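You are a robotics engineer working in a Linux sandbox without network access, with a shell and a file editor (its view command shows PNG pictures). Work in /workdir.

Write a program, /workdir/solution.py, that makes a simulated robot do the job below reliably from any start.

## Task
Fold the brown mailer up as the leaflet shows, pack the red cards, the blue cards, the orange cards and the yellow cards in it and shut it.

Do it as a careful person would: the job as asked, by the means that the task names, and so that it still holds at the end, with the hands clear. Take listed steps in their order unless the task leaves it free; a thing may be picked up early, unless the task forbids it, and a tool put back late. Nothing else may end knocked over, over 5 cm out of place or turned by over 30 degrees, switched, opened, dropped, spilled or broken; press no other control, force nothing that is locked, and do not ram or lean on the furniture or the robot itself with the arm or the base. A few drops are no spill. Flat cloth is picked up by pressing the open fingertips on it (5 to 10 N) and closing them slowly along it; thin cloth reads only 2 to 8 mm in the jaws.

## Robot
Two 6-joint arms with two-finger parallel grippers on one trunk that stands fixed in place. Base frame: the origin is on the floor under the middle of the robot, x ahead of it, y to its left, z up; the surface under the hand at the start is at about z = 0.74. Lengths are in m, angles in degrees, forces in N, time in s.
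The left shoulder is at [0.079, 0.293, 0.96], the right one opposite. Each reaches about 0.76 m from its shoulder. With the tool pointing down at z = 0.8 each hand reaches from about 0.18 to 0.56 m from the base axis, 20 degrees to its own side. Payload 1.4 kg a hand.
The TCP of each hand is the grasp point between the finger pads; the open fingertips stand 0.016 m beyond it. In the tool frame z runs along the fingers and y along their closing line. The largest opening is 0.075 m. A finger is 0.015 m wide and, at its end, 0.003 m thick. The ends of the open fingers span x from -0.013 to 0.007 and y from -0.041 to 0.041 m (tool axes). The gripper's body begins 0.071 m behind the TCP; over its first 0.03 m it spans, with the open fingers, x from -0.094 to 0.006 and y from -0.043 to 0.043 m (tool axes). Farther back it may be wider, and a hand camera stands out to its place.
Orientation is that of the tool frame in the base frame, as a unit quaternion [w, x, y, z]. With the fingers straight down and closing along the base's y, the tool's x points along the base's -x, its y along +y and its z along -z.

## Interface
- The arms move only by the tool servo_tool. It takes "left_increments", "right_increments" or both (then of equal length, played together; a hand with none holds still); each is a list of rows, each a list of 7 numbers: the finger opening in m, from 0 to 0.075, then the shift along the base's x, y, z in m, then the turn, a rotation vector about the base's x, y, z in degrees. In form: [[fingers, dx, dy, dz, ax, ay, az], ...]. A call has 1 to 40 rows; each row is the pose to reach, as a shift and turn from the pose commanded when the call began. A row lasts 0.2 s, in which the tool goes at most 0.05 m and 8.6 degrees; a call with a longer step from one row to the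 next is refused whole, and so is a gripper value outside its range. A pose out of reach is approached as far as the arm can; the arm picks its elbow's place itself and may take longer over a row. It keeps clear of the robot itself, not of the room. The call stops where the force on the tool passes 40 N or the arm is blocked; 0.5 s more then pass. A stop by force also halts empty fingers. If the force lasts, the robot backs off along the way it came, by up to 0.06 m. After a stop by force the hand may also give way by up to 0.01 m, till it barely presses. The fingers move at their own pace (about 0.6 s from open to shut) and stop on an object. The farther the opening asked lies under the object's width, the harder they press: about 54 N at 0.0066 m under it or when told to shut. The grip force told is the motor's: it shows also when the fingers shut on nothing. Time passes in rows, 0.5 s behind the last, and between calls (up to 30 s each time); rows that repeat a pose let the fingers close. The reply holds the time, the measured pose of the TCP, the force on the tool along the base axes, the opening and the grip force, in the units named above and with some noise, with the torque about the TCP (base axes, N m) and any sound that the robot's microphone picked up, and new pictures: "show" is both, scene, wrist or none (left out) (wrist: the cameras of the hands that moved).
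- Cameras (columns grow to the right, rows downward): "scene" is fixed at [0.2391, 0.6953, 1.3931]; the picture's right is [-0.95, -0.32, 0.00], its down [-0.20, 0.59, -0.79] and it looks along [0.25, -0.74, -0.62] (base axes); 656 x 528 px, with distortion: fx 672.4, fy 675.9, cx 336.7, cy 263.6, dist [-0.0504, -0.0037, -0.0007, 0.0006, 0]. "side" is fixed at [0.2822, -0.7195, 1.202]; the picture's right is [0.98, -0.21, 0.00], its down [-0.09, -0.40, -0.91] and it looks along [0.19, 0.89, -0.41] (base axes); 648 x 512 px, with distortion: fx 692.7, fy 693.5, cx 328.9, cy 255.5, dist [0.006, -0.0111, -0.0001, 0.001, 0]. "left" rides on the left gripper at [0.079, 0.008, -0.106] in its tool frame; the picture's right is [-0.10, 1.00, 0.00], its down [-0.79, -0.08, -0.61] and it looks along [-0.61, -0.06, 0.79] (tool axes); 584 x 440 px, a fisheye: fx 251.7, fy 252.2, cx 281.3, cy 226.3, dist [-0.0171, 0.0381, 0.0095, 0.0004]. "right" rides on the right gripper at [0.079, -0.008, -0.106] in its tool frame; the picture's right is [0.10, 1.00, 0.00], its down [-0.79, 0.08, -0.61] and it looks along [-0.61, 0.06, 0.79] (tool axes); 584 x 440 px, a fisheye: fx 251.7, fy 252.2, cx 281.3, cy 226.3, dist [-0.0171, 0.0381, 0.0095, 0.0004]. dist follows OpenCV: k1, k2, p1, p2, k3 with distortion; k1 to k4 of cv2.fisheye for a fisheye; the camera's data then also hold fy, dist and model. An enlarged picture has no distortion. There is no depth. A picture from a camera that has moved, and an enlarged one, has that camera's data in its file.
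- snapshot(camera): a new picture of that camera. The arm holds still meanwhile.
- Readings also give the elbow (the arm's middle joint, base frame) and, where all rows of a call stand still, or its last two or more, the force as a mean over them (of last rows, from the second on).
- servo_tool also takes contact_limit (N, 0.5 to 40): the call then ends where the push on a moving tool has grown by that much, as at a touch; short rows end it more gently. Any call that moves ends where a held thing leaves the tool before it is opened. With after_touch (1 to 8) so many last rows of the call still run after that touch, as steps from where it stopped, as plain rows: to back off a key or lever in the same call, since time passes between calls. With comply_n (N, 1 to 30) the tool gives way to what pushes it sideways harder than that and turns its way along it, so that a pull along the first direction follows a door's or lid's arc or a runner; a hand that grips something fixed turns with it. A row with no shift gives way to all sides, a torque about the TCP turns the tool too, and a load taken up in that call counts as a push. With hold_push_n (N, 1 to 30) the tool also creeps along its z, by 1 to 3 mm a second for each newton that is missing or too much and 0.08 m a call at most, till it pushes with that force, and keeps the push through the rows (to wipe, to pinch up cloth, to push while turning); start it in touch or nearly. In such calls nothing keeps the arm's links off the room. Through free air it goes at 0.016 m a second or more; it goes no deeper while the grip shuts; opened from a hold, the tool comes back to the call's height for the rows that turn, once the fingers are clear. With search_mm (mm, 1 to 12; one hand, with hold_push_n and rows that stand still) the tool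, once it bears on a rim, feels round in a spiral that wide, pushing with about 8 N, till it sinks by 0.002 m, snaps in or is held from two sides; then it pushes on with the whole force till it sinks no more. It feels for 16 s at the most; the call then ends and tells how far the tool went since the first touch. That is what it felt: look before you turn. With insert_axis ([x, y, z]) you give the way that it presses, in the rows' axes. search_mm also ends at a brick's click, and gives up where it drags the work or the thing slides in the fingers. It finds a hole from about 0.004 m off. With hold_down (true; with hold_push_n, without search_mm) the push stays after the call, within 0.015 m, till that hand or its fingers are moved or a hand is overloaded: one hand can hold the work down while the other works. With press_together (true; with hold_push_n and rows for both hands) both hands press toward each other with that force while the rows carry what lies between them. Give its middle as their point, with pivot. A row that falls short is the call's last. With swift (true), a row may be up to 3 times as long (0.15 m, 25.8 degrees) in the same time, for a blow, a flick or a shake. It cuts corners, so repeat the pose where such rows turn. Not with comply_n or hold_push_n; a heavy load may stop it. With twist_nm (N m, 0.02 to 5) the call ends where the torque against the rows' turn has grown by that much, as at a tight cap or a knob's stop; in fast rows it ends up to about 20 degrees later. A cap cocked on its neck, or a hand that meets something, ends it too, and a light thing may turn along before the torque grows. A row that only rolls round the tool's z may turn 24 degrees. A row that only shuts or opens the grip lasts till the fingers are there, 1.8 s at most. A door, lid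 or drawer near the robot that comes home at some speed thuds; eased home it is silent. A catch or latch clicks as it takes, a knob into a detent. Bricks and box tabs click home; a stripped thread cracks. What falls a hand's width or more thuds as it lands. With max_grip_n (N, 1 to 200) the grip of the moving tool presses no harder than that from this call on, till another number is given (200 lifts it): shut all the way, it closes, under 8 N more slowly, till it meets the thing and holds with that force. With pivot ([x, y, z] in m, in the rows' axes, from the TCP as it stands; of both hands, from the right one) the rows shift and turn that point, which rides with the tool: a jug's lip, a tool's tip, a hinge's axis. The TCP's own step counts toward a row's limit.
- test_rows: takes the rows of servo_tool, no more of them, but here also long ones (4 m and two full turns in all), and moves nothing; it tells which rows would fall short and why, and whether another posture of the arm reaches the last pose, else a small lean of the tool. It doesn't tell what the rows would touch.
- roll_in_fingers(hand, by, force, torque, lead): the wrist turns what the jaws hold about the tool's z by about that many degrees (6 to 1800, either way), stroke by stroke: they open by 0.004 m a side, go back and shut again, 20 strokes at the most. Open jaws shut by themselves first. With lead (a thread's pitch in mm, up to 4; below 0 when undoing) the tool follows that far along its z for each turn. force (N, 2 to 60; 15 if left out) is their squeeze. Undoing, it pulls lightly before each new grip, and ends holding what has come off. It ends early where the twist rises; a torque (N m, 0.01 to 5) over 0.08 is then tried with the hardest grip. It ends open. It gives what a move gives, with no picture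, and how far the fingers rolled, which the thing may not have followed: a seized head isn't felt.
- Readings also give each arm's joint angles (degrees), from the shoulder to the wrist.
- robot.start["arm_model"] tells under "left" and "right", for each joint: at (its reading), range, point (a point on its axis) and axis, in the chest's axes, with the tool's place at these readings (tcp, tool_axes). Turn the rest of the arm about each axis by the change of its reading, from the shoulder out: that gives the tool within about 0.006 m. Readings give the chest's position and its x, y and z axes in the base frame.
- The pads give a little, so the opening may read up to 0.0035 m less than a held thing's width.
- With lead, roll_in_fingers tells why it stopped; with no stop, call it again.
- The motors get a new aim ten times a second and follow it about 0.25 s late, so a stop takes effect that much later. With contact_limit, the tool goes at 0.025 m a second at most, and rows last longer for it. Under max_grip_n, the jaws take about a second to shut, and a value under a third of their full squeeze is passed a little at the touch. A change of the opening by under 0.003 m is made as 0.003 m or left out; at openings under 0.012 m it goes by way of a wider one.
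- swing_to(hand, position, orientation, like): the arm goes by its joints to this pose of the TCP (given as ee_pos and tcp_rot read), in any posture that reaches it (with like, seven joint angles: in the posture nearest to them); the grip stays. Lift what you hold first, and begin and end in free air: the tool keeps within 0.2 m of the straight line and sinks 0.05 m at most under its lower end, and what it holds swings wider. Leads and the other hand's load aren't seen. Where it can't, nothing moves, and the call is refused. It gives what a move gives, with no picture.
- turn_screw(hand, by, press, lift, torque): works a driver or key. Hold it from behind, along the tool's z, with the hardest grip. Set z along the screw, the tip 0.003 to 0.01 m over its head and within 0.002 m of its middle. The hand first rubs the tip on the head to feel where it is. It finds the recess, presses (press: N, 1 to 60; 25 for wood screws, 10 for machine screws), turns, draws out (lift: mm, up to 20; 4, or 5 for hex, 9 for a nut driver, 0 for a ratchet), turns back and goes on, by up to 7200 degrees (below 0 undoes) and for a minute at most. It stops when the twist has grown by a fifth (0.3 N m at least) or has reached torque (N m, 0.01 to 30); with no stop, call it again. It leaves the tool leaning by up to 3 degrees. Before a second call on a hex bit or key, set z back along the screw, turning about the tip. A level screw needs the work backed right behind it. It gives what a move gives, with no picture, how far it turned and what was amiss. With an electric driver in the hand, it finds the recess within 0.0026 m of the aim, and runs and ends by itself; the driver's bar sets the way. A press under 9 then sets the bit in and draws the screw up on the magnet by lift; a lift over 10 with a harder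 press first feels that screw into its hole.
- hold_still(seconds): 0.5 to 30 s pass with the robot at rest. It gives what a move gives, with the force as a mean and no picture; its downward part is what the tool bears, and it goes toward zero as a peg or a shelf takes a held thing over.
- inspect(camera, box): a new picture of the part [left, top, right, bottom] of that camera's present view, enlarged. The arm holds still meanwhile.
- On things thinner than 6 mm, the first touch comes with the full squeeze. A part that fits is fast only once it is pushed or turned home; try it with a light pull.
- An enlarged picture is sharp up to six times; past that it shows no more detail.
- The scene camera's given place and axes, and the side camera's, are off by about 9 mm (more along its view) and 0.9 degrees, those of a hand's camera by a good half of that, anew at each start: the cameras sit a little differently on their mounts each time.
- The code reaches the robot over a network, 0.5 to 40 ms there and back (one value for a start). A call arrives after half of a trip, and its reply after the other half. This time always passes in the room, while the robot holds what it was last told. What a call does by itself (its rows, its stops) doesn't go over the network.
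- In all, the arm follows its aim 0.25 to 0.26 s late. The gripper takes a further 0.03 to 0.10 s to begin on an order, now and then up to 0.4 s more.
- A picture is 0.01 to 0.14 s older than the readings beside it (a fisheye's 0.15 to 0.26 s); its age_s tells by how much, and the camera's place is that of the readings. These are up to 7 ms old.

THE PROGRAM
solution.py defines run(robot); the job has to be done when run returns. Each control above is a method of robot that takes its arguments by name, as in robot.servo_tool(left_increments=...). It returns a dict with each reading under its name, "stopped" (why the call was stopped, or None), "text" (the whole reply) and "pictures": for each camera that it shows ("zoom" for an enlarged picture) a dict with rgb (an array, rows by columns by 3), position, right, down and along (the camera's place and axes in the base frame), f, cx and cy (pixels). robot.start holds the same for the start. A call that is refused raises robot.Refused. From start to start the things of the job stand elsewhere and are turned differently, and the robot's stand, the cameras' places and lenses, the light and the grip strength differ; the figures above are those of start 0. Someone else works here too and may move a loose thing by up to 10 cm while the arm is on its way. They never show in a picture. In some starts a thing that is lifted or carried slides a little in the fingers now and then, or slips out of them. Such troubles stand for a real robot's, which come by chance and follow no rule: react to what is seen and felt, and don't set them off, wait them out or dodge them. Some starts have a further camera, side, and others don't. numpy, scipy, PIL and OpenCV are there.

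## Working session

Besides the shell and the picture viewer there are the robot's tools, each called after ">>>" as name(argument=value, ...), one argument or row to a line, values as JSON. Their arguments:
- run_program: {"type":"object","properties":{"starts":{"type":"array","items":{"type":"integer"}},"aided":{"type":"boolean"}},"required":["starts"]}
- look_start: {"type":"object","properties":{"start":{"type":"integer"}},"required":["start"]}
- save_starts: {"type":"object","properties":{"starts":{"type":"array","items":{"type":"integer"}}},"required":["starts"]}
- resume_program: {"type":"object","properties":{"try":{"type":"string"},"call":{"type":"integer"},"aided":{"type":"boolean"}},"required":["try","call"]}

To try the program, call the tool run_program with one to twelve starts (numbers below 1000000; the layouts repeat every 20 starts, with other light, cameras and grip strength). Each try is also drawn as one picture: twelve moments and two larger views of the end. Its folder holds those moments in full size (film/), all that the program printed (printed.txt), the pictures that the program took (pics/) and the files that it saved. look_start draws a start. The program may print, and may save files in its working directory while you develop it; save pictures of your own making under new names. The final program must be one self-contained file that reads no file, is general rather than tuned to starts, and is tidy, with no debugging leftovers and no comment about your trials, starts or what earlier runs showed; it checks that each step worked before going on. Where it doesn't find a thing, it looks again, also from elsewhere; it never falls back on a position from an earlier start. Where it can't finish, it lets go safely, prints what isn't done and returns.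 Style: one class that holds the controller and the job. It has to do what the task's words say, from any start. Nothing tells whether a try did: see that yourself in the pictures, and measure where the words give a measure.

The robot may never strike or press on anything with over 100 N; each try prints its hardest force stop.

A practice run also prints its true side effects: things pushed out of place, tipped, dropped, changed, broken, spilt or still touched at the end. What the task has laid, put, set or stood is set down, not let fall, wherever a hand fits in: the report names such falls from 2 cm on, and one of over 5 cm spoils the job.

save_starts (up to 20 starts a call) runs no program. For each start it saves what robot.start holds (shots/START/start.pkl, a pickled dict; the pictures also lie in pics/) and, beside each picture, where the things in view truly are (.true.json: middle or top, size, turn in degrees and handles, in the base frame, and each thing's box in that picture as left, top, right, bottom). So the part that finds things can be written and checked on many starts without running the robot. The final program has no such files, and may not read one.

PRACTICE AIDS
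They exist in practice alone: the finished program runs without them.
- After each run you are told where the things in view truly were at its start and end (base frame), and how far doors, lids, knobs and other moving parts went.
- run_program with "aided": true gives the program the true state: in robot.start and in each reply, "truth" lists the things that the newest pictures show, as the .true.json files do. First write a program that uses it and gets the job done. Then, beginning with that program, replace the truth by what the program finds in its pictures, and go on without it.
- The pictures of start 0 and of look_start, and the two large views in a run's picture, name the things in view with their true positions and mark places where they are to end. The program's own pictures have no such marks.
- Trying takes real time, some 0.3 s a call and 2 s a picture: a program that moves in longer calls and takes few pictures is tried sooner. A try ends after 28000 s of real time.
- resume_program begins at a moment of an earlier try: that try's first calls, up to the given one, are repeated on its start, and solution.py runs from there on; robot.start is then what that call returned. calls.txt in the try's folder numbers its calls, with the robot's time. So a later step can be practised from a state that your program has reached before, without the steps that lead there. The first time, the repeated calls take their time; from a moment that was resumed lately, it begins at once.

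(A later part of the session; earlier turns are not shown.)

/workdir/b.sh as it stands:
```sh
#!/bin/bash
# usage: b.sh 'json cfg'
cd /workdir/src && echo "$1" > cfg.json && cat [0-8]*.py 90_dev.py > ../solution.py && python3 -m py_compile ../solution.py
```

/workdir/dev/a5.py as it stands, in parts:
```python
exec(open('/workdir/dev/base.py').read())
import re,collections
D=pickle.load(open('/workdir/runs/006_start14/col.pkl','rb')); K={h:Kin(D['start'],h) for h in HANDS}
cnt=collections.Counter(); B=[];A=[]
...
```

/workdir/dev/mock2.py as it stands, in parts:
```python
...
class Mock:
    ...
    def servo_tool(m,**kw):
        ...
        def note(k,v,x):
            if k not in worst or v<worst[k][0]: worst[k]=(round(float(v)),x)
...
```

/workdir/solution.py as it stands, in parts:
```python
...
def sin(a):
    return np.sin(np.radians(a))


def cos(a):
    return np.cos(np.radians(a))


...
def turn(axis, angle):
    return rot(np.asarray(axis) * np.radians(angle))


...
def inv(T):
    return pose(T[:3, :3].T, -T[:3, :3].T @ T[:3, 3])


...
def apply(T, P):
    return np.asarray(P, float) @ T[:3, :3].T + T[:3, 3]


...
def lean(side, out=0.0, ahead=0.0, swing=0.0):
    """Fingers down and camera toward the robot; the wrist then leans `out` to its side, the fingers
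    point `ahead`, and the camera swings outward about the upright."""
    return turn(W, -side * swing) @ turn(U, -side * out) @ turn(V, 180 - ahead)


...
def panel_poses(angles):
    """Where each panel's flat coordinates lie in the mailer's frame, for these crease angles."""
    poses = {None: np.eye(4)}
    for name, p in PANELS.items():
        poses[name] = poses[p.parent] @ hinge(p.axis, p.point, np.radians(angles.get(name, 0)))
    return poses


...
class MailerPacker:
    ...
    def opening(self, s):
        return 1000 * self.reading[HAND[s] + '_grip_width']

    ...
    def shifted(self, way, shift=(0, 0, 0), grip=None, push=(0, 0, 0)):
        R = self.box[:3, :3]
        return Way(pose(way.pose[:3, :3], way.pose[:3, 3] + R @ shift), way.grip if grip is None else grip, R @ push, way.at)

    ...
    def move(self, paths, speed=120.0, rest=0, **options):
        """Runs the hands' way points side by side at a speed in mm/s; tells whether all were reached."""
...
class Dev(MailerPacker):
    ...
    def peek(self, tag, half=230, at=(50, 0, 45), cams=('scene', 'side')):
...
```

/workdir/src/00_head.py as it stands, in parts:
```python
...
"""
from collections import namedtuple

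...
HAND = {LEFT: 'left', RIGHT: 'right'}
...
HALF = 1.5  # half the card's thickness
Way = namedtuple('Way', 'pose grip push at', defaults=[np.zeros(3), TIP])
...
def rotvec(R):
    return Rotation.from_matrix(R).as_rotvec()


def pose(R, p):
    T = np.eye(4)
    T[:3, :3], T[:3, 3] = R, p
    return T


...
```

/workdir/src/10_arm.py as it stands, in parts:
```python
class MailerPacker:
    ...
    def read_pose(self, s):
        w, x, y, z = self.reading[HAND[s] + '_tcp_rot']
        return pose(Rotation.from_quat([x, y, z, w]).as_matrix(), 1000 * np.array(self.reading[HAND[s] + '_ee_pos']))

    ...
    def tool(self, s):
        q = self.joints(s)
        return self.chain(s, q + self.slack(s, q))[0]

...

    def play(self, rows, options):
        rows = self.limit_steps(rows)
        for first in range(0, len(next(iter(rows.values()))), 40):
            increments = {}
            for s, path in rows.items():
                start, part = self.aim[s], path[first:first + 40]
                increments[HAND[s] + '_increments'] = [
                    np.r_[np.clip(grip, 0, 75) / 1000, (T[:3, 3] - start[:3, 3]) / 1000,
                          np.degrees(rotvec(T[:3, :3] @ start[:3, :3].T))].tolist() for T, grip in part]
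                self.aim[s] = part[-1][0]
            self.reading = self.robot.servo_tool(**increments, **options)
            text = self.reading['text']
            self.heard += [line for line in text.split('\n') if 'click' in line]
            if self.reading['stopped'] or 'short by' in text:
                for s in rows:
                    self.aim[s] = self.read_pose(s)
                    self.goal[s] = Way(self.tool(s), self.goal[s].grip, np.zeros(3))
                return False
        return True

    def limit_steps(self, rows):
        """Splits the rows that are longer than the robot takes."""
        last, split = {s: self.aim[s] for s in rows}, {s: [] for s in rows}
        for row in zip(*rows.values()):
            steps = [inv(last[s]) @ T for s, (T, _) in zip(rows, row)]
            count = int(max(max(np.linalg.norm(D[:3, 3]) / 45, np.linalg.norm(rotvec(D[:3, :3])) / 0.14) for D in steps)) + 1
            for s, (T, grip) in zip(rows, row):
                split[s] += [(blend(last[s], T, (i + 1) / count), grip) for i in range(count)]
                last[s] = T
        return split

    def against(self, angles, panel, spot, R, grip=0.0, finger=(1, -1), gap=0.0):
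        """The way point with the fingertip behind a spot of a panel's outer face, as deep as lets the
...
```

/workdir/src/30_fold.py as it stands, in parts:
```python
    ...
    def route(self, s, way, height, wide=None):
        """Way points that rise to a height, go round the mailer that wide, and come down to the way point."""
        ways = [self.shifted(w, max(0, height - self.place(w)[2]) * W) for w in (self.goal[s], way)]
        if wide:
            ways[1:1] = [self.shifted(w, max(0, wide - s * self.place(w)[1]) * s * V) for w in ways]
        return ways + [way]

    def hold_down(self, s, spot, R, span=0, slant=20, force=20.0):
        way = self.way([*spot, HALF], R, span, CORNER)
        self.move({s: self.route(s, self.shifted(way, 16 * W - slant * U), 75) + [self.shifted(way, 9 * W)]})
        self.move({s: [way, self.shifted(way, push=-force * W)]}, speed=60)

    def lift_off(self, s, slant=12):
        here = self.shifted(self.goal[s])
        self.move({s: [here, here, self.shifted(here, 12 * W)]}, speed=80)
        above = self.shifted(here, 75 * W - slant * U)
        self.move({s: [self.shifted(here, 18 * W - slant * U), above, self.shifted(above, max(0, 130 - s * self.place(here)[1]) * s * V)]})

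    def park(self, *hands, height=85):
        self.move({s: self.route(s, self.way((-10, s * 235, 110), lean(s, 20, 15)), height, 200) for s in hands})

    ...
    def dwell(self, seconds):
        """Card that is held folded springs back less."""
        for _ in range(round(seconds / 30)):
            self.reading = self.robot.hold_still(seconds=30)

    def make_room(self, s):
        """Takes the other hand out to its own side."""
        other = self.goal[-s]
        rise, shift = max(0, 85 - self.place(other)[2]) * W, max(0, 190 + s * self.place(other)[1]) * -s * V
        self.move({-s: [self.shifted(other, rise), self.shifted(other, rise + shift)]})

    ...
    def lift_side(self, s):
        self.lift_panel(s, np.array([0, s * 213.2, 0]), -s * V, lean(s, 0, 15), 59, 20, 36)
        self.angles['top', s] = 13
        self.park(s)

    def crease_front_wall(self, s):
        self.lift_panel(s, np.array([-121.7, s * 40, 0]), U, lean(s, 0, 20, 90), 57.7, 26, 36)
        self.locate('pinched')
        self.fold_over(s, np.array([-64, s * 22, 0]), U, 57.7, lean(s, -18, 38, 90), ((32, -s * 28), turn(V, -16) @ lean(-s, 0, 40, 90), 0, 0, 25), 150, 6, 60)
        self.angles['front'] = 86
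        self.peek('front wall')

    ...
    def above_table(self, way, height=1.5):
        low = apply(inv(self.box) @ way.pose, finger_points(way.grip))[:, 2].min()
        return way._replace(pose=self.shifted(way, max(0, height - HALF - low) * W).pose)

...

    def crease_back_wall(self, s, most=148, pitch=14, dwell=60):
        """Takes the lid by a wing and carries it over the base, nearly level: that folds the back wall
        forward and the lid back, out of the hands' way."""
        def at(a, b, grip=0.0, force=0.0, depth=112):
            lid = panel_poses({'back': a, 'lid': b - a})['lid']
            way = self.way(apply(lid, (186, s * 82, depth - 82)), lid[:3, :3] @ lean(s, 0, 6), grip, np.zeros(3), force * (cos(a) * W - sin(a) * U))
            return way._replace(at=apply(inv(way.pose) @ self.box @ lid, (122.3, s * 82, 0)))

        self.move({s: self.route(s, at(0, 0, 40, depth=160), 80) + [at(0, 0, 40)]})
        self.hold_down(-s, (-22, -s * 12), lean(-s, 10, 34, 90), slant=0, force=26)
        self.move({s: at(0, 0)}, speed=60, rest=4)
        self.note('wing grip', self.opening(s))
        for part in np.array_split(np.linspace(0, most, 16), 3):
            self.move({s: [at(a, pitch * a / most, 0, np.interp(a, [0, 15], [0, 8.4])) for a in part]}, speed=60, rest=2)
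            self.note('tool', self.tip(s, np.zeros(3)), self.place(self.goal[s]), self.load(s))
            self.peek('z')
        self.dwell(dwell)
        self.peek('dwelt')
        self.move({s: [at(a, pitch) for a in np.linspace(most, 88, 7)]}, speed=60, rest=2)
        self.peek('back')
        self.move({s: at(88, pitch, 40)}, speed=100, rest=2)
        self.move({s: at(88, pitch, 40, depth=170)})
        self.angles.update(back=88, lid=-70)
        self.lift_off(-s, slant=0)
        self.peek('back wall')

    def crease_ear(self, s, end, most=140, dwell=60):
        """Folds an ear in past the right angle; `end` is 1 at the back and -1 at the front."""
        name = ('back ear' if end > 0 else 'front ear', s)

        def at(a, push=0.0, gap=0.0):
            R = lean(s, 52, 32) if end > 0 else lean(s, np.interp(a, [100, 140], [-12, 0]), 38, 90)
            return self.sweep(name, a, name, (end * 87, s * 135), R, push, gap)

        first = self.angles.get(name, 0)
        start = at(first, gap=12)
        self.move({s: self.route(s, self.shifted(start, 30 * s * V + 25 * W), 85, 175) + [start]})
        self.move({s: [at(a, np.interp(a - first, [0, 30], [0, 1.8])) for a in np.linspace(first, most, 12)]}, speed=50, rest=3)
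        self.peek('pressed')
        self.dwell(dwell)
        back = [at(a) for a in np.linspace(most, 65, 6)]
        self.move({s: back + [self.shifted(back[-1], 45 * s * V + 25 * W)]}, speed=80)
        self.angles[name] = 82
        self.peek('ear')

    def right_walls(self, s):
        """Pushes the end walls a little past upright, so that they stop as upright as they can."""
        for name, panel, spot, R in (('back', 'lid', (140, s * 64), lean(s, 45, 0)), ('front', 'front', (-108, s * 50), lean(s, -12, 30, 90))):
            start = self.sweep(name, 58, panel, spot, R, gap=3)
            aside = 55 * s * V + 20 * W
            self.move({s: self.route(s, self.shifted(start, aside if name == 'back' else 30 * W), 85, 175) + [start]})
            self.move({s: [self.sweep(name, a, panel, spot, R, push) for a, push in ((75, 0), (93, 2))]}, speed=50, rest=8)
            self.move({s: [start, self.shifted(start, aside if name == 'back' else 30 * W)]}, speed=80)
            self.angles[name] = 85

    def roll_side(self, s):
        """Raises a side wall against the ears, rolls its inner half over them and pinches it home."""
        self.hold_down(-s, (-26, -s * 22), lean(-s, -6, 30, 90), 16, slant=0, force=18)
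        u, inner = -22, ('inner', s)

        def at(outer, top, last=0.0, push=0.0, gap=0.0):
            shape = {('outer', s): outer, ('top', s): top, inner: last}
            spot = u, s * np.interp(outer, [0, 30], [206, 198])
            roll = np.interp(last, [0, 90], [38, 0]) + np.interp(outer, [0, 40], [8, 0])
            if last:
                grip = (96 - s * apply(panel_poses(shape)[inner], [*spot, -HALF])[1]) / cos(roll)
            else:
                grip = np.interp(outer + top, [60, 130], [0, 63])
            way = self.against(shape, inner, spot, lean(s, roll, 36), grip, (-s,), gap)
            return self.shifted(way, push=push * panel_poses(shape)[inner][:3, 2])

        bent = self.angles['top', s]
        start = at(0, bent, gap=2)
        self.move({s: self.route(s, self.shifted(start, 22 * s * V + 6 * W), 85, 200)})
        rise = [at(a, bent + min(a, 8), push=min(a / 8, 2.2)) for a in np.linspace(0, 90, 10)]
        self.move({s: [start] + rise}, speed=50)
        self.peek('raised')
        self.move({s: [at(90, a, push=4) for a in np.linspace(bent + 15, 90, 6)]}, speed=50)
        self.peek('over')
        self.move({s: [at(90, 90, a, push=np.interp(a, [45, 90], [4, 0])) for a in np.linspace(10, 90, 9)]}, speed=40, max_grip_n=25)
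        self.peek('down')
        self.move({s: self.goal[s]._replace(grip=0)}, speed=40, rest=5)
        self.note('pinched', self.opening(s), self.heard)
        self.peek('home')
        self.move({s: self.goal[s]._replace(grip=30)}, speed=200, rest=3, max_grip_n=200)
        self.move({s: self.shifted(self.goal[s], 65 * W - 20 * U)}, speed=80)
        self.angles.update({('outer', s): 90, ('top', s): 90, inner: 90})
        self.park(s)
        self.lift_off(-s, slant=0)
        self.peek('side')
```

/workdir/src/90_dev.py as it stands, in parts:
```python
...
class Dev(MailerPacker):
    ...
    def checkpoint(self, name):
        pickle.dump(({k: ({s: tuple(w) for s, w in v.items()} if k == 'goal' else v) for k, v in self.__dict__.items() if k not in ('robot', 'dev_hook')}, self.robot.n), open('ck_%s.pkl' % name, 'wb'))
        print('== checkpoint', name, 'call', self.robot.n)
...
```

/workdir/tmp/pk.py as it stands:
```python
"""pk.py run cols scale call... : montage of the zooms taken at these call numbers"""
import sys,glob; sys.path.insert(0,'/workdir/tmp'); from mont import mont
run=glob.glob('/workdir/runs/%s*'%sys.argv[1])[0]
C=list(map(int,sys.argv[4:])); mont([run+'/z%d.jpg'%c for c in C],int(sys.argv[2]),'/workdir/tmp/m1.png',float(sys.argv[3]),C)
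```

```bash
cd /workdir; python3 - <<'E'
p='src/30_fold.py'; s=open(p).read()
a=s.index("    def crease_back_wall(self"); b=s.index("    def crease_ear(self")
new='''    def crease_back_wall(self, s, station, most=149, dwell=60):
        """Takes the lid by a wing and carries it over the base, nearly level: that folds the back wall
        forward and the lid back, out of the hands' way. Then draws the blank to the station."""
        def at(a, pitch, grip=0.0, force=0.0, height=19.5):
            lid = panel_poses({'back': a, 'lid': pitch - a})['lid']
            way = self.way(apply(lid, (152, s * 82, height)), lid[:3, :3] @ lean(s), grip, np.zeros(3), force * (cos(a) * W - sin(a) * U))
            return way._replace(at=apply(inv(way.pose) @ self.box @ lid, (105, s * (82 - 35 * sin(a)), 0)))

        self.move({s: self.route(s, at(0, 0, 40, height=78), 62) + [at(0, 0, 40)]})
        self.hold_down(-s, (-22, -s * 12), lean(-s, 12, 34, 90), slant=0, force=26)
        self.move({s: at(0, 0)}, speed=60, rest=4)
        self.note('wing grip', self.opening(s))
        arc = np.linspace(0, most, 11)[1:]
        force = np.interp(arc, [30, 70, 130, 145], [9.5, 7.3, 7.3, 11])
        self.move({s: [at(a, a / 12, 0, f) for a, f in zip(arc, force)],
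                   -s: [self.shifted(self.goal[-s], push=0.85 * f * sin(a) * U - 26 * W) for a, f in zip(arc, force)]}, speed=60, rest=2)
        self.peek('z')
        self.dwell(dwell)
        self.peek('dwelt')
        self.move({s: [at(a, 13) for a in np.linspace(most, 90, 5)], -s: self.shifted(self.goal[-s], push=-26 * W)}, speed=60, rest=2)
        self.angles.update(back=90, lid=-77)
        self.lift_off(-s, slant=0)
        self.make_room(s)
        self.peek('back')
        self.box = station
        self.move({s: at(90, 13)}, speed=70, rest=2)
        self.move({s: at(90, 13, 30)}, speed=100, rest=2)
        self.move({s: at(90, 13, 30, height=75)})
        self.peek('back wall')

'''
s=s[:a]+new+s[b:]
s=s.replace("((32, -s * 28), turn(V, -16) @ lean(-s, 0, 40, 90), 0, 0, 25), 150, 6, 60)","((28, -s * 26), lean(-s, 0, 36, 90), 0, 0, 25), 150, 6, 60)")
open(p,'w').write(s)
E
grep -n "front wall\|crease_front" -A3 runs/03[0-9]*/solution.py | grep fold_over | tail -3 | cut -c1-260
./b.sh '{"resume":["044_start14","wings"],"before":["j.box=pose(np.eye(3),[294,10,741.5]);j.angles.update({\"flap\":104,(\"wing\",1):100,(\"wing\",-1):100})"],"steps":["j.crease_back_wall(LEFT,pose(np.eye(3),[395,10,741.5]))","j.locate()","@back","j.crease_front_wall(LEFT)","j.locate()","@front","j.lift_side(LEFT)","j.lift_side(RIGHT)","j.locate()","@inner"]}'; python3 dev/mock2.py 14
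```

```text
runs/038_start14/solution.py-415-        self.fold_over(s, np.array([-64, s * 22, 0]), U, 57.7, lean(s, -18, 38, 90), ((30, -s * 26), lean(-s, 0, 38, 90), 36, 20, 25), 143, 6, 120)
runs/038_start5/solution.py-415-        self.fold_over(s, np.array([-64, s * 22, 0]), U, 57.7, lean(s, -18, 38, 90), ((30, -s * 26), lean(-s, 0, 38, 90), 36, 20, 25), 143, 6, 120)
runs/039_start14/solution.py-420-        self.fold_over(s, np.array([-64, s * 22, 0]), U, 57.7, lean(s, -18, 38, 90), ((30, -s * 26), lean(-s, 0, 38, 90), 36, 20, 25), 143, 6, 120)
dry run done: 46 calls 103 s!! 14 call 13 ['crease_back_wall:511'] {'card left': (1, ('2/3', ('lid', (-9, -15, 16))))}
!! 14 call 17 ['crease_front_wall:427', 'lift_panel:411', '<genexpr>:411', 'pinch_up:361'] {'body left': (24, ('7/8', 10))}
!! 14 call 23 ['crease_front_wall:429', 'fold_over:390', 'hold_down:330'] {'card right': (2, ('13/15', (('wing', -1), (6, -41, -64))))}
```

```bash
cd /workdir; sed -i 's/((28, -s \* 26), lean(-s, 0, 36, 90), 0, 0, 25)/((22, -s * 26), lean(-s, 0, 36, 90), 0, 0, 25)/' src/30_fold.py; ./b.sh "$(cat src/cfg.json)"; python3 dev/mock2.py 14
```

```text
dry run done: 46 calls 103 s!! 14 call 13 ['crease_back_wall:511'] {'card left': (1, ('2/3', ('lid', (-9, -15, 16))))}
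!! 14 call 17 ['crease_front_wall:427', 'lift_panel:411', '<genexpr>:411', 'pinch_up:361'] {'body left': (24, ('7/8', 10))}
!! 14 call 28 ['crease_front_wall:429', 'fold_over:395'] {'arms': (20, ('0/11', (6, 8, 'held')))}
```

>>> resume_program(
  try="044_start14",
  call=82,
  aided=true,
)

```text
start 14: the program ran to its end; ended at 489 s after 70 calls; force stops 0; side effects: none; picture: runs/047_start14/film.png
truly, at the start (base frame, m): brown mailer middle [0.387, -0.012, 0.741], turned -91.0 degrees; red cards middle [0.493, 0.213, 0.749], turned 0.0 degrees; brown mailer inside top [0.391, -0.012, 0.743], turned -91.0 degrees; blue cards middle [0.595, -0.2, 0.749], turned 2.0 degrees; orange cards middle [0.585, 0.191, 0.749], turned 10.0 degrees; yellow cards middle [0.673, -0.243, 0.749], turned -17.0 degrees; pink ticket roll middle [0.288, -0.433, 0.755], turned -65.0 degrees; pink ticket roll middle [0.36, -0.432, 0.755], turned -15.0 degrees; pink ticket roll middle [0.422, -0.388, 0.755], turned 10.0 degrees; pink ticket roll middle [0.284, -0.36, 0.755], turned -90.0 degrees; pink ticket roll middle [0.356, -0.358, 0.755], turned -40.0 degrees; peg stand middle [0.547, -0.39, 0.767], turned -90.0 degrees; brown mailer right inner wall middle [0.384, -0.198, 0.741], turned to 0.0 degrees (shut 90.0, open 0.0); brown mailer left inner wall middle [0.391, 0.175, 0.741], turned to 0.0 degrees (shut 90.0, open 0.0); brown mailer right wall top middle [0.385, -0.167, 0.741], turned to 0.0 degrees (shut 90.0, open 0.0); brown mailer left wall top middle [0.39, 0.143, 0.741], turned to 0.0 degrees (shut 90.0, open 0.0)
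truly, at the end (base frame, m): brown mailer middle [0.395, 0.005, 0.742], turned -90.0 degrees; red cards middle [0.493, 0.213, 0.749], turned 0.0 degrees; brown mailer inside top [0.399, 0.005, 0.743], turned -90.0 degrees; blue cards middle [0.595, -0.2, 0.749], turned 2.0 degrees; orange cards middle [0.585, 0.191, 0.749], turned 10.0 degrees; yellow cards middle [0.673, -0.243, 0.749], turned -17.0 degrees; brown mailer right inner wall middle [0.396, -0.181, 0.747], turned to 9.9 degrees (shut 90.0, open 0.0); brown mailer left inner wall middle [0.395, 0.191, 0.746], turned to 8.3 degrees (shut 90.0, open 0.0); brown mailer right wall top middle [0.396, -0.15, 0.742], turned to 0.7 degrees (shut 90.0, open 0.0); brown mailer left wall top middle [0.395, 0.16, 0.742], turned to 0.6 degrees (shut 90.0, open 0.0); brown mailer right front ear middle [0.325, -0.113, 0.769], turned to -10.5 degrees (shut 90.0, open 0.0); brown mailer left front ear middle [0.324, 0.123, 0.769], turned to -10.5 degrees (shut 90.0, open 0.0); pink ticket roll middle [0.356, -0.358, 0.755], turned -40.0 degrees; brown mailer right outer wall middle [0.396, -0.117, 0.742], turned to -0.0 degrees (shut 90.0, open 0.0); brown mailer left outer wall middle [0.395, 0.128, 0.742], turned to 0.0 degrees (shut 90.0, open 0.0); brown mailer left back ear middle [0.472, 0.123, 0.767], turned to -13.3 degrees (shut 90.0, open 0.0)
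truly, parts that move: brown mailer right inner wall turns from 90 (shut) to 0 (open) degrees: 0 at the start, -0.1 to 31.1 on the way, 9.9 at the end; brown mailer left inner wall turns from 90 (shut) to 0 (open) degrees: 0 at the start, 0 to 28.8 on the way, 8.3 at the end; brown mailer right wall top turns from 90 (shut) to 0 (open) degrees: 0 at the start, 0 to 8.7 on the way, 0.7 at the end; brown mailer left wall top turns from 90 (shut) to 0 (open) degrees: 0 at the start, 0 to 11.9 on the way, 0.6 at the end; brown mailer left lid wing turns from 90 (shut) to 0 (open) degrees: 103.7 at the start, 88.8 to 103.7 on the way, 89.3 at the end; brown mailer right lid wing turns from 90 (shut) to 0 (open) degrees: 103.6 at the start, 103.4 to 103.6 on the way, 103.4 at the end; brown mailer right back ear turns from 90 (shut) to 0 (open) degrees: 0.1 at the start, -27.9 to 0.1 on the way, -13.3 at the end; brown mailer tuck flap turns from 90 (shut) to 0 (open) degrees: 103.6 at the start, 103.6 to 103.6 on the way, 103.6 at the end
wing grip 2.2
#89 t279 z: back 144 beL -19 beR -19 front 1 lid -130 wL 89 off [-0.1  0.3  0. ] 0.3 tilt 0
#93 t340 dwelt: back 147 beL -28 beR -28 front 1 lid -134 wL 89 wR 104 off [-0.   0.2  0. ] 0.7 tilt 0
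#99 t349 back: back 89 beL -13 beR -13 flap 104 lid -76 wL 90 off [-0.   0.1  0. ] 0.5 tilt 0
#104 t354 back wall: back 79 beL -13 flap 104 lid -72 wL 89 off [-10.5  -3.3   0. ] 0.5 tilt 0
#106 t354 locate: back 79 beL -13 flap 104 lid -72 wL 89 off [-10.5  -3.3   0. ] 0.5 tilt 0
== checkpoint back call 106
pinch 65.1 58.3 29.6
#115 t370 pinched: back 78 front 16 off [ 0.9 -0.1  0. ] -0.2 tilt 0
#121 t383 pressed: back 78 beL -13 beR -13 feL -17 feR -17 front 143 lid -72 off [ 0.3 -0.2  0. ] -0.2 tilt 0
#128 t451 front wall: back 78 beR -13 feL -10 feR -10 front 86 wR 104 off [ 0.3 -0.2  0. ] -0.2 tilt 0
#130 t451 locate: back 78 beR -13 feL -10 feR -10 front 86 wR 104 off [ 0.3 -0.2  0. ] -0.2 tilt 0
== checkpoint front call 130
pinch 67.1 58.7 32.9
pinch 64.5 57.2 32.3
#148 t488 locate: beL -13 feL -10 feR -10 iL 8 iR 10 off [ 0.4 -1.1  0. ] 0.2 tilt 0
    (front unseen)     (back unseen) == checkpoint inner call 152
```

```bash
cd /workdir; python3 - <<'E'
p='src/30_fold.py'; s=open(p).read()
s=s.replace("""        self.hold_down(-s, (-26, -s * 22), lean(-s, -6, 30, 90), 16, slant=0, force=18)
        u, inner""","        u, inner")
s=s.replace("""    def right_walls(self, s):""","""    def hold_base(self, s):
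        self.hold_down(s, (-14, s * 25), lean(s, -4, 26, 90), slant=0, force=18)

    def right_walls(self, s):""")
s=s.replace("""for name, panel, spot, R in (('back', 'lid', (140, s * 64), lean(s, 45, 0)), ('front', 'front', (-108, s * 50), lean(s, -12, 30, 90))):""",
"""for name, panel, spot, R in (('back', 'back', (104, s * 74), lean(s, 62, 0)), ('front', 'front', (-108, s * 50), lean(s, -12, 30, 90))):""")
s=s.replace("""        self.park(s)
        self.lift_off(-s, slant=0)
        self.peek('side')""","""        self.park(s)
        self.peek('side')""")
s=s.replace("self.angles['top', s] = 13","self.angles['inner', s] = 9")
s=s.replace("def crease_ear(self, s, end, most=140, dwell=60)","def crease_ear(self, s, end, most=145, dwell=30)")
open(p,'w').write(s)
E
cat > tmp/before.txt <<'E'
j.box=pose(np.eye(3),[395,10,741.5]);j.angles.update({"flap":104,("wing",1):90,("wing",-1):104,"back":80,"lid":-72,"front":86,("back ear",1):-13,("back ear",-1):-13,("front ear",1):-10,("front ear",-1):-10,("inner",1):9,("inner",-1):9,("top",1):0,("top",-1):0});j.park(1,-1)
E
./b.sh '{"resume":["047_start14","inner"],"before":["exec(open(\"/workdir/tmp/before.txt\").read())"],"steps":["j.hold_base(RIGHT)","j.crease_ear(LEFT,-1)","j.crease_ear(LEFT,1)","j.park(LEFT)","j.lift_off(RIGHT,0)","j.locate()","j.hold_base(LEFT)","j.crease_ear(RIGHT,-1)","j.crease_ear(RIGHT,1)","j.locate()","@ears","j.right_walls(RIGHT)","j.locate()","@right","j.roll_side(RIGHT)"]}'; python3 dev/mock2.py 14
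```

```text
dry run done: 38 calls 119 s!! 14 call 5 ['crease_ear:526'] {'arms': (16, ('23/27', (8, 8, 'held')))}
!! 14 call 7 ['crease_ear:530'] {'arms': (16, ('0/10', (8, 8, 'held')))}
!! 14 call 18 ['crease_ear:526'] {'arms': (16, ('23/27', (8, 8, 'held')))}
!! 14 call 20 ['crease_ear:530'] {'arms': (16, ('0/10', (8, 8, 'held')))}
!! 14 call 29 ['right_walls:543'] {'arms': (21, ('5/14', (7, 8, 'held')))}
!! 14 call 31 ['roll_side:564'] {'table right': (2, ('30/31', 10))}
```

```bash
cd /workdir; sed -i 's/self.hold_down(s, (-14, s \* 25), lean(s, -4, 26, 90), slant=0, force=18)/self.hold_down(s, (-14, s * 34), lean(s, 0, 28, 84), slant=0, force=18)/' src/30_fold.py; ./b.sh "$(cat src/cfg.json)"; python3 dev/mock2.py 14
```

```text
dry run done: 38 calls 118 s!! 14 call 31 ['roll_side:564'] {'table right': (2, ('30/31', 10))}
```

>>> resume_program(
  try="047_start14",
  call=152,
  aided=true,
)

```text
start 14: the program ran to its end; ended at 727 s after 71 calls; force stops 2, the hardest at 44 N; side effects: none; picture: runs/048_start14/film.png
truly, at the start (base frame, m): brown mailer middle [0.387, -0.012, 0.741], turned -91.0 degrees; red cards middle [0.493, 0.213, 0.749], turned 0.0 degrees; brown mailer inside top [0.391, -0.012, 0.743], turned -91.0 degrees; blue cards middle [0.595, -0.2, 0.749], turned 2.0 degrees; orange cards middle [0.585, 0.191, 0.749], turned 10.0 degrees; yellow cards middle [0.673, -0.243, 0.749], turned -17.0 degrees; pink ticket roll middle [0.288, -0.433, 0.755], turned -65.0 degrees; pink ticket roll middle [0.36, -0.432, 0.755], turned -15.0 degrees; pink ticket roll middle [0.422, -0.388, 0.755], turned 10.0 degrees; pink ticket roll middle [0.284, -0.36, 0.755], turned -90.0 degrees; pink ticket roll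 middle [0.356, -0.358, 0.755], turned -40.0 degrees; peg stand middle [0.547, -0.39, 0.767], turned -90.0 degrees; brown mailer right inner wall middle [0.384, -0.198, 0.741], turned to 0.0 degrees (shut 90.0, open 0.0); brown mailer left inner wall middle [0.391, 0.175, 0.741], turned to 0.0 degrees (shut 90.0, open 0.0); brown mailer right wall top middle [0.385, -0.167, 0.741], turned to 0.0 degrees (shut 90.0, open 0.0); brown mailer left wall top middle [0.39, 0.143, 0.741], turned to 0.0 degrees (shut 90.0, open 0.0)
truly, at the end (base frame, m): brown mailer middle [0.407, 0.112, 0.741], turned -107.0 degrees; red cards middle [0.54, 0.266, 0.749], turned -14.0 degrees; brown mailer inside top [0.411, 0.111, 0.743], turned -107.0 degrees; blue cards middle [0.595, -0.2, 0.749], turned 2.0 degrees; orange cards middle [0.585, 0.191, 0.749], turned 10.0 degrees; yellow cards middle [0.673, -0.243, 0.749], turned -17.0 degrees; brown mailer right front ear middle [0.345, 0.036, 0.771], turned to 89.0 degrees (shut 90.0, open 0.0); brown mailer right outer wall middle [0.372, -0.003, 0.754], turned to 24.9 degrees (shut 90.0, open 0.0); brown mailer right back ear middle [0.423, 0.011, 0.776], turned to 85.0 degrees (shut 90.0, open 0.0); brown mailer right wall top middle [0.364, -0.031, 0.767], turned to 1.4 degrees (shut 90.0, open 0.0); brown mailer front wall middle [0.344, 0.131, 0.77], turned to 86.6 degrees (shut 90.0, open 0.0); brown mailer back wall middle [0.476, 0.091, 0.769], turned to 73.4 degrees (shut 90.0, open 0.0); brown mailer right inner wall middle [0.356, -0.055, 0.787], turned to 12.5 degrees (shut 90.0, open 0.0); brown mailer right lid wing middle [0.524, -0.004, 0.814], turned to 103.2 degrees (shut 90.0, open 0.0); brown mailer left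 front ear middle [0.398, 0.21, 0.771], turned to 87.8 degrees (shut 90.0, open 0.0); pink ticket roll middle [0.356, -0.358, 0.755], turned -40.0 degrees
truly, parts that move: brown mailer right inner wall turns from 90 (shut) to 0 (open) degrees: 0 at the start, -0.1 to 31.1 on the way, 12.5 at the end; brown mailer left inner wall turns from 90 (shut) to 0 (open) degrees: 0 at the start, 0 to 28.8 on the way, 8.3 at the end; brown mailer right wall top turns from 90 (shut) to 0 (open) degrees: 0 at the start, 0 to 8.7 on the way, 1.4 at the end; brown mailer left wall top turns from 90 (shut) to 0 (open) degrees: 0 at the start, 0 to 11.9 on the way, 0.5 at the end; brown mailer left lid wing turns from 90 (shut) to 0 (open) degrees: 103.7 at the start, 88.8 to 103.7 on the way, 89.3 at the end; brown mailer right lid wing turns from 90 (shut) to 0 (open) degrees: 103.6 at the start, 103.2 to 103.6 on the way, 103.2 at the end; brown mailer right back ear turns from 90 (shut) to 0 (open) degrees: 0.1 at the start, -27.9 to 143.3 on the way, 85 at the end; brown mailer tuck flap turns from 90 (shut) to 0 (open) degrees: 103.6 at the start, 103.6 to 103.6 on the way, 103.6 at the end
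#158 t505 pressed: back 77 beR -13 feL 148 feR -10 front 82 iL 8 off [-0.1  0.   0. ] -0.0 tilt 0
#162 t538 ear: back 77 beR -13 feL 88 feR -10 front 82 iL 8 off [-0.1  0.   0. ] -0.0 tilt 0
#166 t550 pressed: back 70 beL 142 feL 88 feR -10 front 82 wL 89 off [-0.1  0.   0. ] -0.0 tilt 0
#170 t583 ear: back 70 beL 84 feL 88 feR -10 front 82 iL 8 off [0.3 0.  0. ] -0.0 tilt 0
#175 t590 locate: beR -13 feL 88 feR -10 front 82 iL 8 iR 10 off [0.6 0.4 0. ] -0.2 tilt 0
    (back unseen) #183 t605 pressed: back 70 beL 84 feL 88 feR 150 front 82 iR 10 off [ 0. -0.  0.] -0.0 tilt 0
#187 t638 ear: back 70 beL 84 feL 88 feR 90 front 80 iR 10 off [ 0. -0.  0.] -0.0 tilt 0
#191 t650 pressed: back 68 beL 84 beR 143 feL 88 feR 90 front 80 off [ 0. -0.  0.] -0.0 tilt 0
#195 t683 ear: back 68 beL 84 beR 86 feL 88 feR 90 front 80 iR 10 off [-0.  -0.1  0. ] -0.0 tilt 0
#197 t683 locate: back 68 beL 84 beR 86 feL 88 feR 90 front 80 iR 10 off [-0.  -0.1  0. ] -0.0 tilt 0
== checkpoint ears call 197
#205 t703 locate: back 79 beL 84 beR 86 feL 88 feR 90 front 87 iL 8 off [-1.   0.3  0. ] -0.5 tilt 0
== checkpoint right call 205
NOTE 207 ['stopped in row 5 (right hand): the force on the tool passed its limit at 44 N (the readings are from after the stop); the commanded pose is now the measured one']
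#209 t712 raised: back 79 beL 84 feL 88 feR 90 front 87 iR 10 tR 1 off [0.2 2.1 0. ] -0.6 tilt 0
#212 t717 over: back 74 beL 84 beR 85 feL 88 feR 89 front 87 iR 16 lid -77 oR 38 tR 4 off [ 7.7 93.2  0. ] -13.7 tilt 0
NOTE 213 ['stopped in row 5 (right hand): the force on the tool passed its limit at 40 N (the readings are from after the stop); the commanded pose is now the measured one']
#215 t719 down: back 74 beR 85 feL 88 feR 89 front 87 iR 14 lid -77 oR 30 tR 2 wR 103 off [ 12. 107.   0.] -15.8 tilt 0
pinched 0.0 []
#218 t721 home: back 74 beR 85 feL 88 feR 89 front 87 iR 12 lid -77 oR 25 tR 1 wR 103 off [ 12.1 107.1   0. ] -15.7 tilt 0
#223 t727 side: back 73 beR 85 feL 88 feR 89 front 87 iR 12 oR 25 tR 1 wR 103 off [ 11.8 109.    0. ] -16.3 tilt 0
```

```bash
cd /workdir; python3 tmp/pk.py 048 3 0.62 204 208 211 205 209 212
```

```text
(no output)
```

View /workdir/tmp/m1.png

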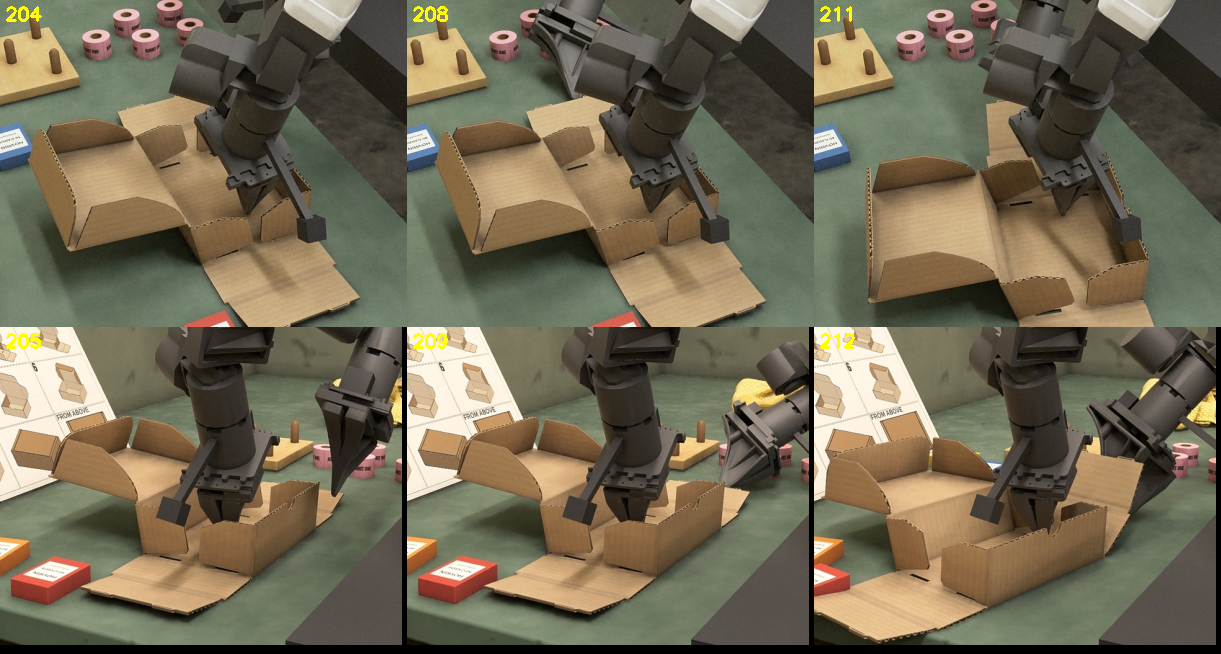

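```bash
cd /workdir; python3 - <<'E'
p='src/30_fold.py'; s=open(p).read()
a=s.index("    def roll_side(self")
new='''    def roll_side(self, s):
        """Raises a side wall against the ears, rolls its inner half over them and pinches it home."""
        u, inner = -18, ('inner', s)

        def at(outer, top, last, push=0.0, gap=0.0):
            shape = {('outer', s): outer, ('top', s): top, inner: last}
            spot = u, s * np.interp(outer, [0, 30], [208, 198])
            roll = np.interp(top + last, [100, 180], [38, 0]) + np.interp(outer, [0, 40], [6, 0])
            if top + last > 100:
                grip = (96 - s * apply(panel_poses(shape)[inner], [*spot, -HALF])[1]) / cos(roll)
            else:
                grip = np.interp(outer + top + last, [70, 140], [0, 63])
            way = self.above_table(self.against(shape, inner, spot, lean(s, roll, 30), grip, (-s,), gap))
            return self.shifted(way, push=push * panel_poses(shape)[inner][:3, 2])

        bent = self.angles[inner]
        start = at(0, 0, bent, gap=2)
        self.move({s: self.route(s, self.shifted(start, 22 * s * V + 6 * W), 85, 200)})
        rise = [at(a, min(a, 6), bent + min(a, 5), push=min(a / 8, 2.2)) for a in np.linspace(0, 90, 10)]
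        self.move({s: [start] + rise}, speed=50)
        self.peek('raised')
        self.move({s: [at(90, a, bent + 12, push=4) for a in np.linspace(20, 78, 5)]}, speed=50)
        self.peek('over')
        for part in np.array_split(np.linspace(bent + 22, 90, 9), 2):
            self.move({s: [at(90, 90, a, push=np.interp(a, [45, 90], [4, 0])) for a in part]}, speed=40, max_grip_n=25)
            self.peek('down')
        self.move({s: self.goal[s]._replace(grip=0)}, speed=40, rest=5)
        self.note('pinched', self.opening(s), self.heard)
        self.peek('home')
        self.move({s: self.goal[s]._replace(grip=30)}, speed=200, rest=3, max_grip_n=200)
        self.move({s: self.shifted(self.goal[s], 65 * W - 20 * U)}, speed=80)
        self.angles.update({('outer', s): 90, ('top', s): 90, inner: 90})
        self.park(s)
        self.peek('side')
'''
open(p,'w').write(s[:a]+new)
E
cat >> tmp/before.txt <<'E'
j.angles.update({(e,s):87 for e in ("back ear","front ear") for s in HAND})
E
./b.sh '{"resume":["048_start14","right"],"before":["exec(open(\"/workdir/tmp/before.txt\").read())","j.hold_base(LEFT)"],"steps":["j.roll_side(RIGHT)","j.locate()","@rolled"]}'; python3 dev/mock2.py 14
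```

```text
dry run done: 12 calls 31 s
```

>>> resume_program(
  try="048_start14",
  call=205,
  aided=true,
)

```text
start 14: the program ran to its end; ended at 731 s after 23 calls; force stops 0; side effects: none; picture: runs/049_start14/film.png
truly, at the start (base frame, m): brown mailer middle [0.387, -0.012, 0.741], turned -91.0 degrees; red cards middle [0.493, 0.213, 0.749], turned 0.0 degrees; brown mailer inside top [0.391, -0.012, 0.743], turned -91.0 degrees; blue cards middle [0.595, -0.2, 0.749], turned 2.0 degrees; orange cards middle [0.585, 0.191, 0.749], turned 10.0 degrees; yellow cards middle [0.673, -0.243, 0.749], turned -17.0 degrees; pink ticket roll middle [0.288, -0.433, 0.755], turned -65.0 degrees; pink ticket roll middle [0.36, -0.432, 0.755], turned -15.0 degrees; pink ticket roll middle [0.422, -0.388, 0.755], turned 10.0 degrees; pink ticket roll middle [0.284, -0.36, 0.755], turned -90.0 degrees; pink ticket roll middle [0.356, -0.358, 0.755], turned -40.0 degrees; peg stand middle [0.547, -0.39, 0.767], turned -90.0 degrees; brown mailer right inner wall middle [0.384, -0.198, 0.741], turned to 0.0 degrees (shut 90.0, open 0.0); brown mailer left inner wall middle [0.391, 0.175, 0.741], turned to 0.0 degrees (shut 90.0, open 0.0); brown mailer right wall top middle [0.385, -0.167, 0.741], turned to 0.0 degrees (shut 90.0, open 0.0); brown mailer left wall top middle [0.39, 0.143, 0.741], turned to 0.0 degrees (shut 90.0, open 0.0)
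truly, at the end (base frame, m): brown mailer middle [0.388, 0.002, 0.741], turned -94.0 degrees; red cards middle [0.493, 0.213, 0.749], turned 0.0 degrees; brown mailer inside top [0.392, 0.001, 0.743], turned -94.0 degrees; blue cards middle [0.595, -0.2, 0.749], turned 2.0 degrees; orange cards middle [0.585, 0.191, 0.749], turned 10.0 degrees; yellow cards middle [0.673, -0.243, 0.749], turned -17.0 degrees; brown mailer left front ear middle [0.357, 0.095, 0.771], turned to 88.1 degrees (shut 90.0, open 0.0); brown mailer front wall middle [0.323, 0.006, 0.77], turned to 86.7 degrees (shut 90.0, open 0.0); brown mailer left back ear middle [0.436, 0.092, 0.774], turned to 84.2 degrees (shut 90.0, open 0.0); brown mailer left outer wall middle [0.396, 0.124, 0.742], turned to 0.6 degrees (shut 90.0, open 0.0); brown mailer back wall middle [0.458, -0.003, 0.77], turned to 78.8 degrees (shut 90.0, open 0.0); brown mailer left wall top middle [0.398, 0.156, 0.742], turned to 0.5 degrees (shut 90.0, open 0.0); brown mailer right wall top middle [0.38, -0.129, 0.79], turned to 30.5 degrees (shut 90.0, open 0.0); brown mailer right front ear middle [0.346, -0.086, 0.771], turned to 89.3 degrees (shut 90.0, open 0.0); brown mailer right inner wall middle [0.381, -0.106, 0.809], turned to 65.0 degrees (shut 90.0, open 0.0); brown mailer left inner wall middle [0.4, 0.188, 0.747], turned to 8.3 degrees (shut 90.0, open 0.0)
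truly, parts that move: brown mailer right inner wall turns from 90 (shut) to 0 (open) degrees: 0 at the start, 0 to 120.7 on the way, 65 at the end; brown mailer left inner wall turns from 90 (shut) to 0 (open) degrees: 0 at the start, 0 to 8.3 on the way, 8.3 at the end; brown mailer right wall top turns from 90 (shut) to 0 (open) degrees: 0 at the start, 0 to 58.9 on the way, 30.5 at the end; brown mailer left wall top turns from 90 (shut) to 0 (open) degrees: 0 at the start, 0 to 0.6 on the way, 0.5 at the end; brown mailer right front ear turns from 90 (shut) to 0 (open) degrees: -10.5 at the start, -10.5 to 149.9 on the way, 89.3 at the end; brown mailer left front ear turns from 90 (shut) to 0 (open) degrees: -10.5 at the start, -10.5 to 148 on the way, 88.1 at the end; brown mailer right outer wall turns from 90 (shut) to 0 (open) degrees: -0 at the start, -0 to 90.4 on the way, 58.4 at the end; brown mailer left outer wall turns from 90 (shut) to 0 (open) degrees: 0 at the start, 0 to 0.7 on the way, 0.6 at the end
#209 t716 raised: back 79 beL 84 beR 89 feL 88 feR 90 front 87 iR 21 oR 88 tR 7 off [ 0.  -0.1  0. ] -0.1 tilt 0
#212 t718 over: back 79 beL 84 beR 89 feL 88 feR 90 front 87 iR 57 oR 86 tR 59 off [ 0.  -0.1  0. ] -0.1 tilt 0
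NOTE 213 ['stopped in row 7 (right hand): the held thing left the tool; the commanded pose is now the measured one']
#215 t721 down: back 80 beL 84 beR 89 feL 88 feR 90 front 87 iR 100 oR 89 tR 52 off [0.  1.2 0. ] -0.0 tilt 0
#218 t722 down: back 82 beL 84 beR 90 feL 88 feR 90 front 87 iR 116 oR 90 tR 57 off [ 3.1 -1.8  0. ] 0.5 tilt 0
pinched 8.6 []
#221 t724 home: back 82 beL 84 beR 90 feL 88 feR 90 front 87 iR 121 oR 90 tR 59 off [ 3.1 -1.4  0. ] 0.5 tilt 0
#226 t730 side: back 79 beL 84 feL 88 feR 89 front 87 iL 8 iR 65 tR 30 off [-7.1 -9.2  0. ] -3.2 tilt 0
#228 t730 locate: back 79 beL 84 feL 88 feR 89 front 87 iL 8 iR 65 tR 30 off [-7.1 -9.2  0. ] -3.2 tilt 0
== checkpoint rolled call 228
```

```bash
cd /workdir; python3 - <<'E'
p='src/30_fold.py'; s=open(p).read()
a=s.index("    def roll_side(self")
new='''    def roll_side(self, s):
        """Raises a side wall against the ears, rolls its inner half over them and pinches it home."""
        u, inner = 0, ('inner', s)

        def at(outer, top, last, reach, push=0.0, gap=0.0, drag=0.0):
            shape = {('outer', s): outer, ('top', s): top, inner: last}
            spot, T = (u, s * (158 + reach)), panel_poses(shape)[inner]
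            roll = np.interp(top + last, [100, 165], [38, 0]) + np.interp(outer, [0, 40], [6, 0])
            if top + last > 112:
                grip = (95 - s * apply(T, [*spot, -HALF])[1]) / cos(roll)
            else:
                grip = np.interp(outer + top + last, [70, 140], [0, 34])
            way = self.above_table(self.against(shape, inner, spot, lean(s, roll, 24), grip, (-s,), gap))
            return self.shifted(way, push=T[:3, :3] @ [0, s * drag, push])

        bent = self.angles[inner]
        start = at(0, 0, bent, 50, gap=2)
        self.move({s: self.route(s, self.shifted(start, 22 * s * V + 6 * W), 85, 200)})
        rise = [at(a, min(a, 6), bent + min(a, 5), np.interp(a, [0, 30, 90], [50, 40, 30]), min(a / 8, 2.2)) for a in np.linspace(0, 90, 10)]
        self.move({s: [start] + rise}, speed=50)
        self.peek('raised')
        self.move({s: [at(90, a, bent + 12, reach, 190 / (reach + 7), drag=2) for a, reach in ((25, 24), (45, 17), (65, 13), (88, 12))]}, speed=50, rest=3)
        self.peek('over')
        for part in np.array_split(np.linspace(bent + 25, 90, 8), 2):
            self.move({s: [at(90, 88, a, np.interp(a, [30, 80], [14, 42]), np.interp(a, [30, 70], [8, 0]), drag=np.interp(a, [30, 80], [2, 8])) for a in part]}, speed=40, max_grip_n=25)
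            self.peek('down')
        self.move({s: self.goal[s]._replace(grip=0)}, speed=40, rest=5)
        self.note('pinched', self.opening(s), self.heard)
        self.peek('home')
        self.checkpoint('home')
        self.move({s: self.shifted(self.goal[s])._replace(grip=30)}, speed=200, rest=3, max_grip_n=200)
        self.move({s: self.shifted(self.goal[s], 65 * W - 20 * U)}, speed=80)
        self.angles.update({('outer', s): 90, ('top', s): 90, inner: 90})
        self.park(s)
        self.peek('side')
'''
open(p,'w').write(s[:a]+new)
p='src/10_arm.py'; s=open(p).read()
a=s.index("    def play(self"); b=s.index("    def limit_steps(self")
new='''    def play(self, rows, options):
        while any(rows.values()):
            rows, increments = self.limit_steps(rows), {}
            for s, path in rows.items():
                start, part = self.aim[s], path[:40]
                increments[HAND[s] + '_increments'] = [
                    np.r_[np.clip(grip, 0, 75) / 1000, (T[:3, 3] - start[:3, 3]) / 1000,
                          np.degrees(rotvec(T[:3, :3] @ start[:3, :3].T))].tolist() for T, grip in part]
                self.aim[s] = part[-1][0]
            self.reading = self.robot.servo_tool(**increments, **options)
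            text, done = self.reading['text'], 40
            self.heard += [line for line in text.split('\\n') if 'click' in line]
            if self.reading['stopped'] or 'short by' in text:
                self.aim.update({s: self.read_pose(s) for s in rows})
                slip = re.search(r'row (\\d+).*left the tool', text)
                if not slip:
                    self.goal.update({s: Way(self.tool(s), self.goal[s].grip, np.zeros(3)) for s in rows})
                    return False
                done = max(1, int(slip[1]) - 1)
            rows = {s: path[done:] for s, path in rows.items()}
        return True

'''
open(p,'w').write(s[:a]+new+s[b:])
p='src/00_head.py'; s=open(p).read()
s=s.replace('from collections import namedtuple','import re\nfrom collections import namedtuple')
open(p,'w').write(s)
E
./b.sh "$(cat src/cfg.json)"; python3 dev/mock2.py 14
```

```text
dry run done: 12 calls 31 s
```

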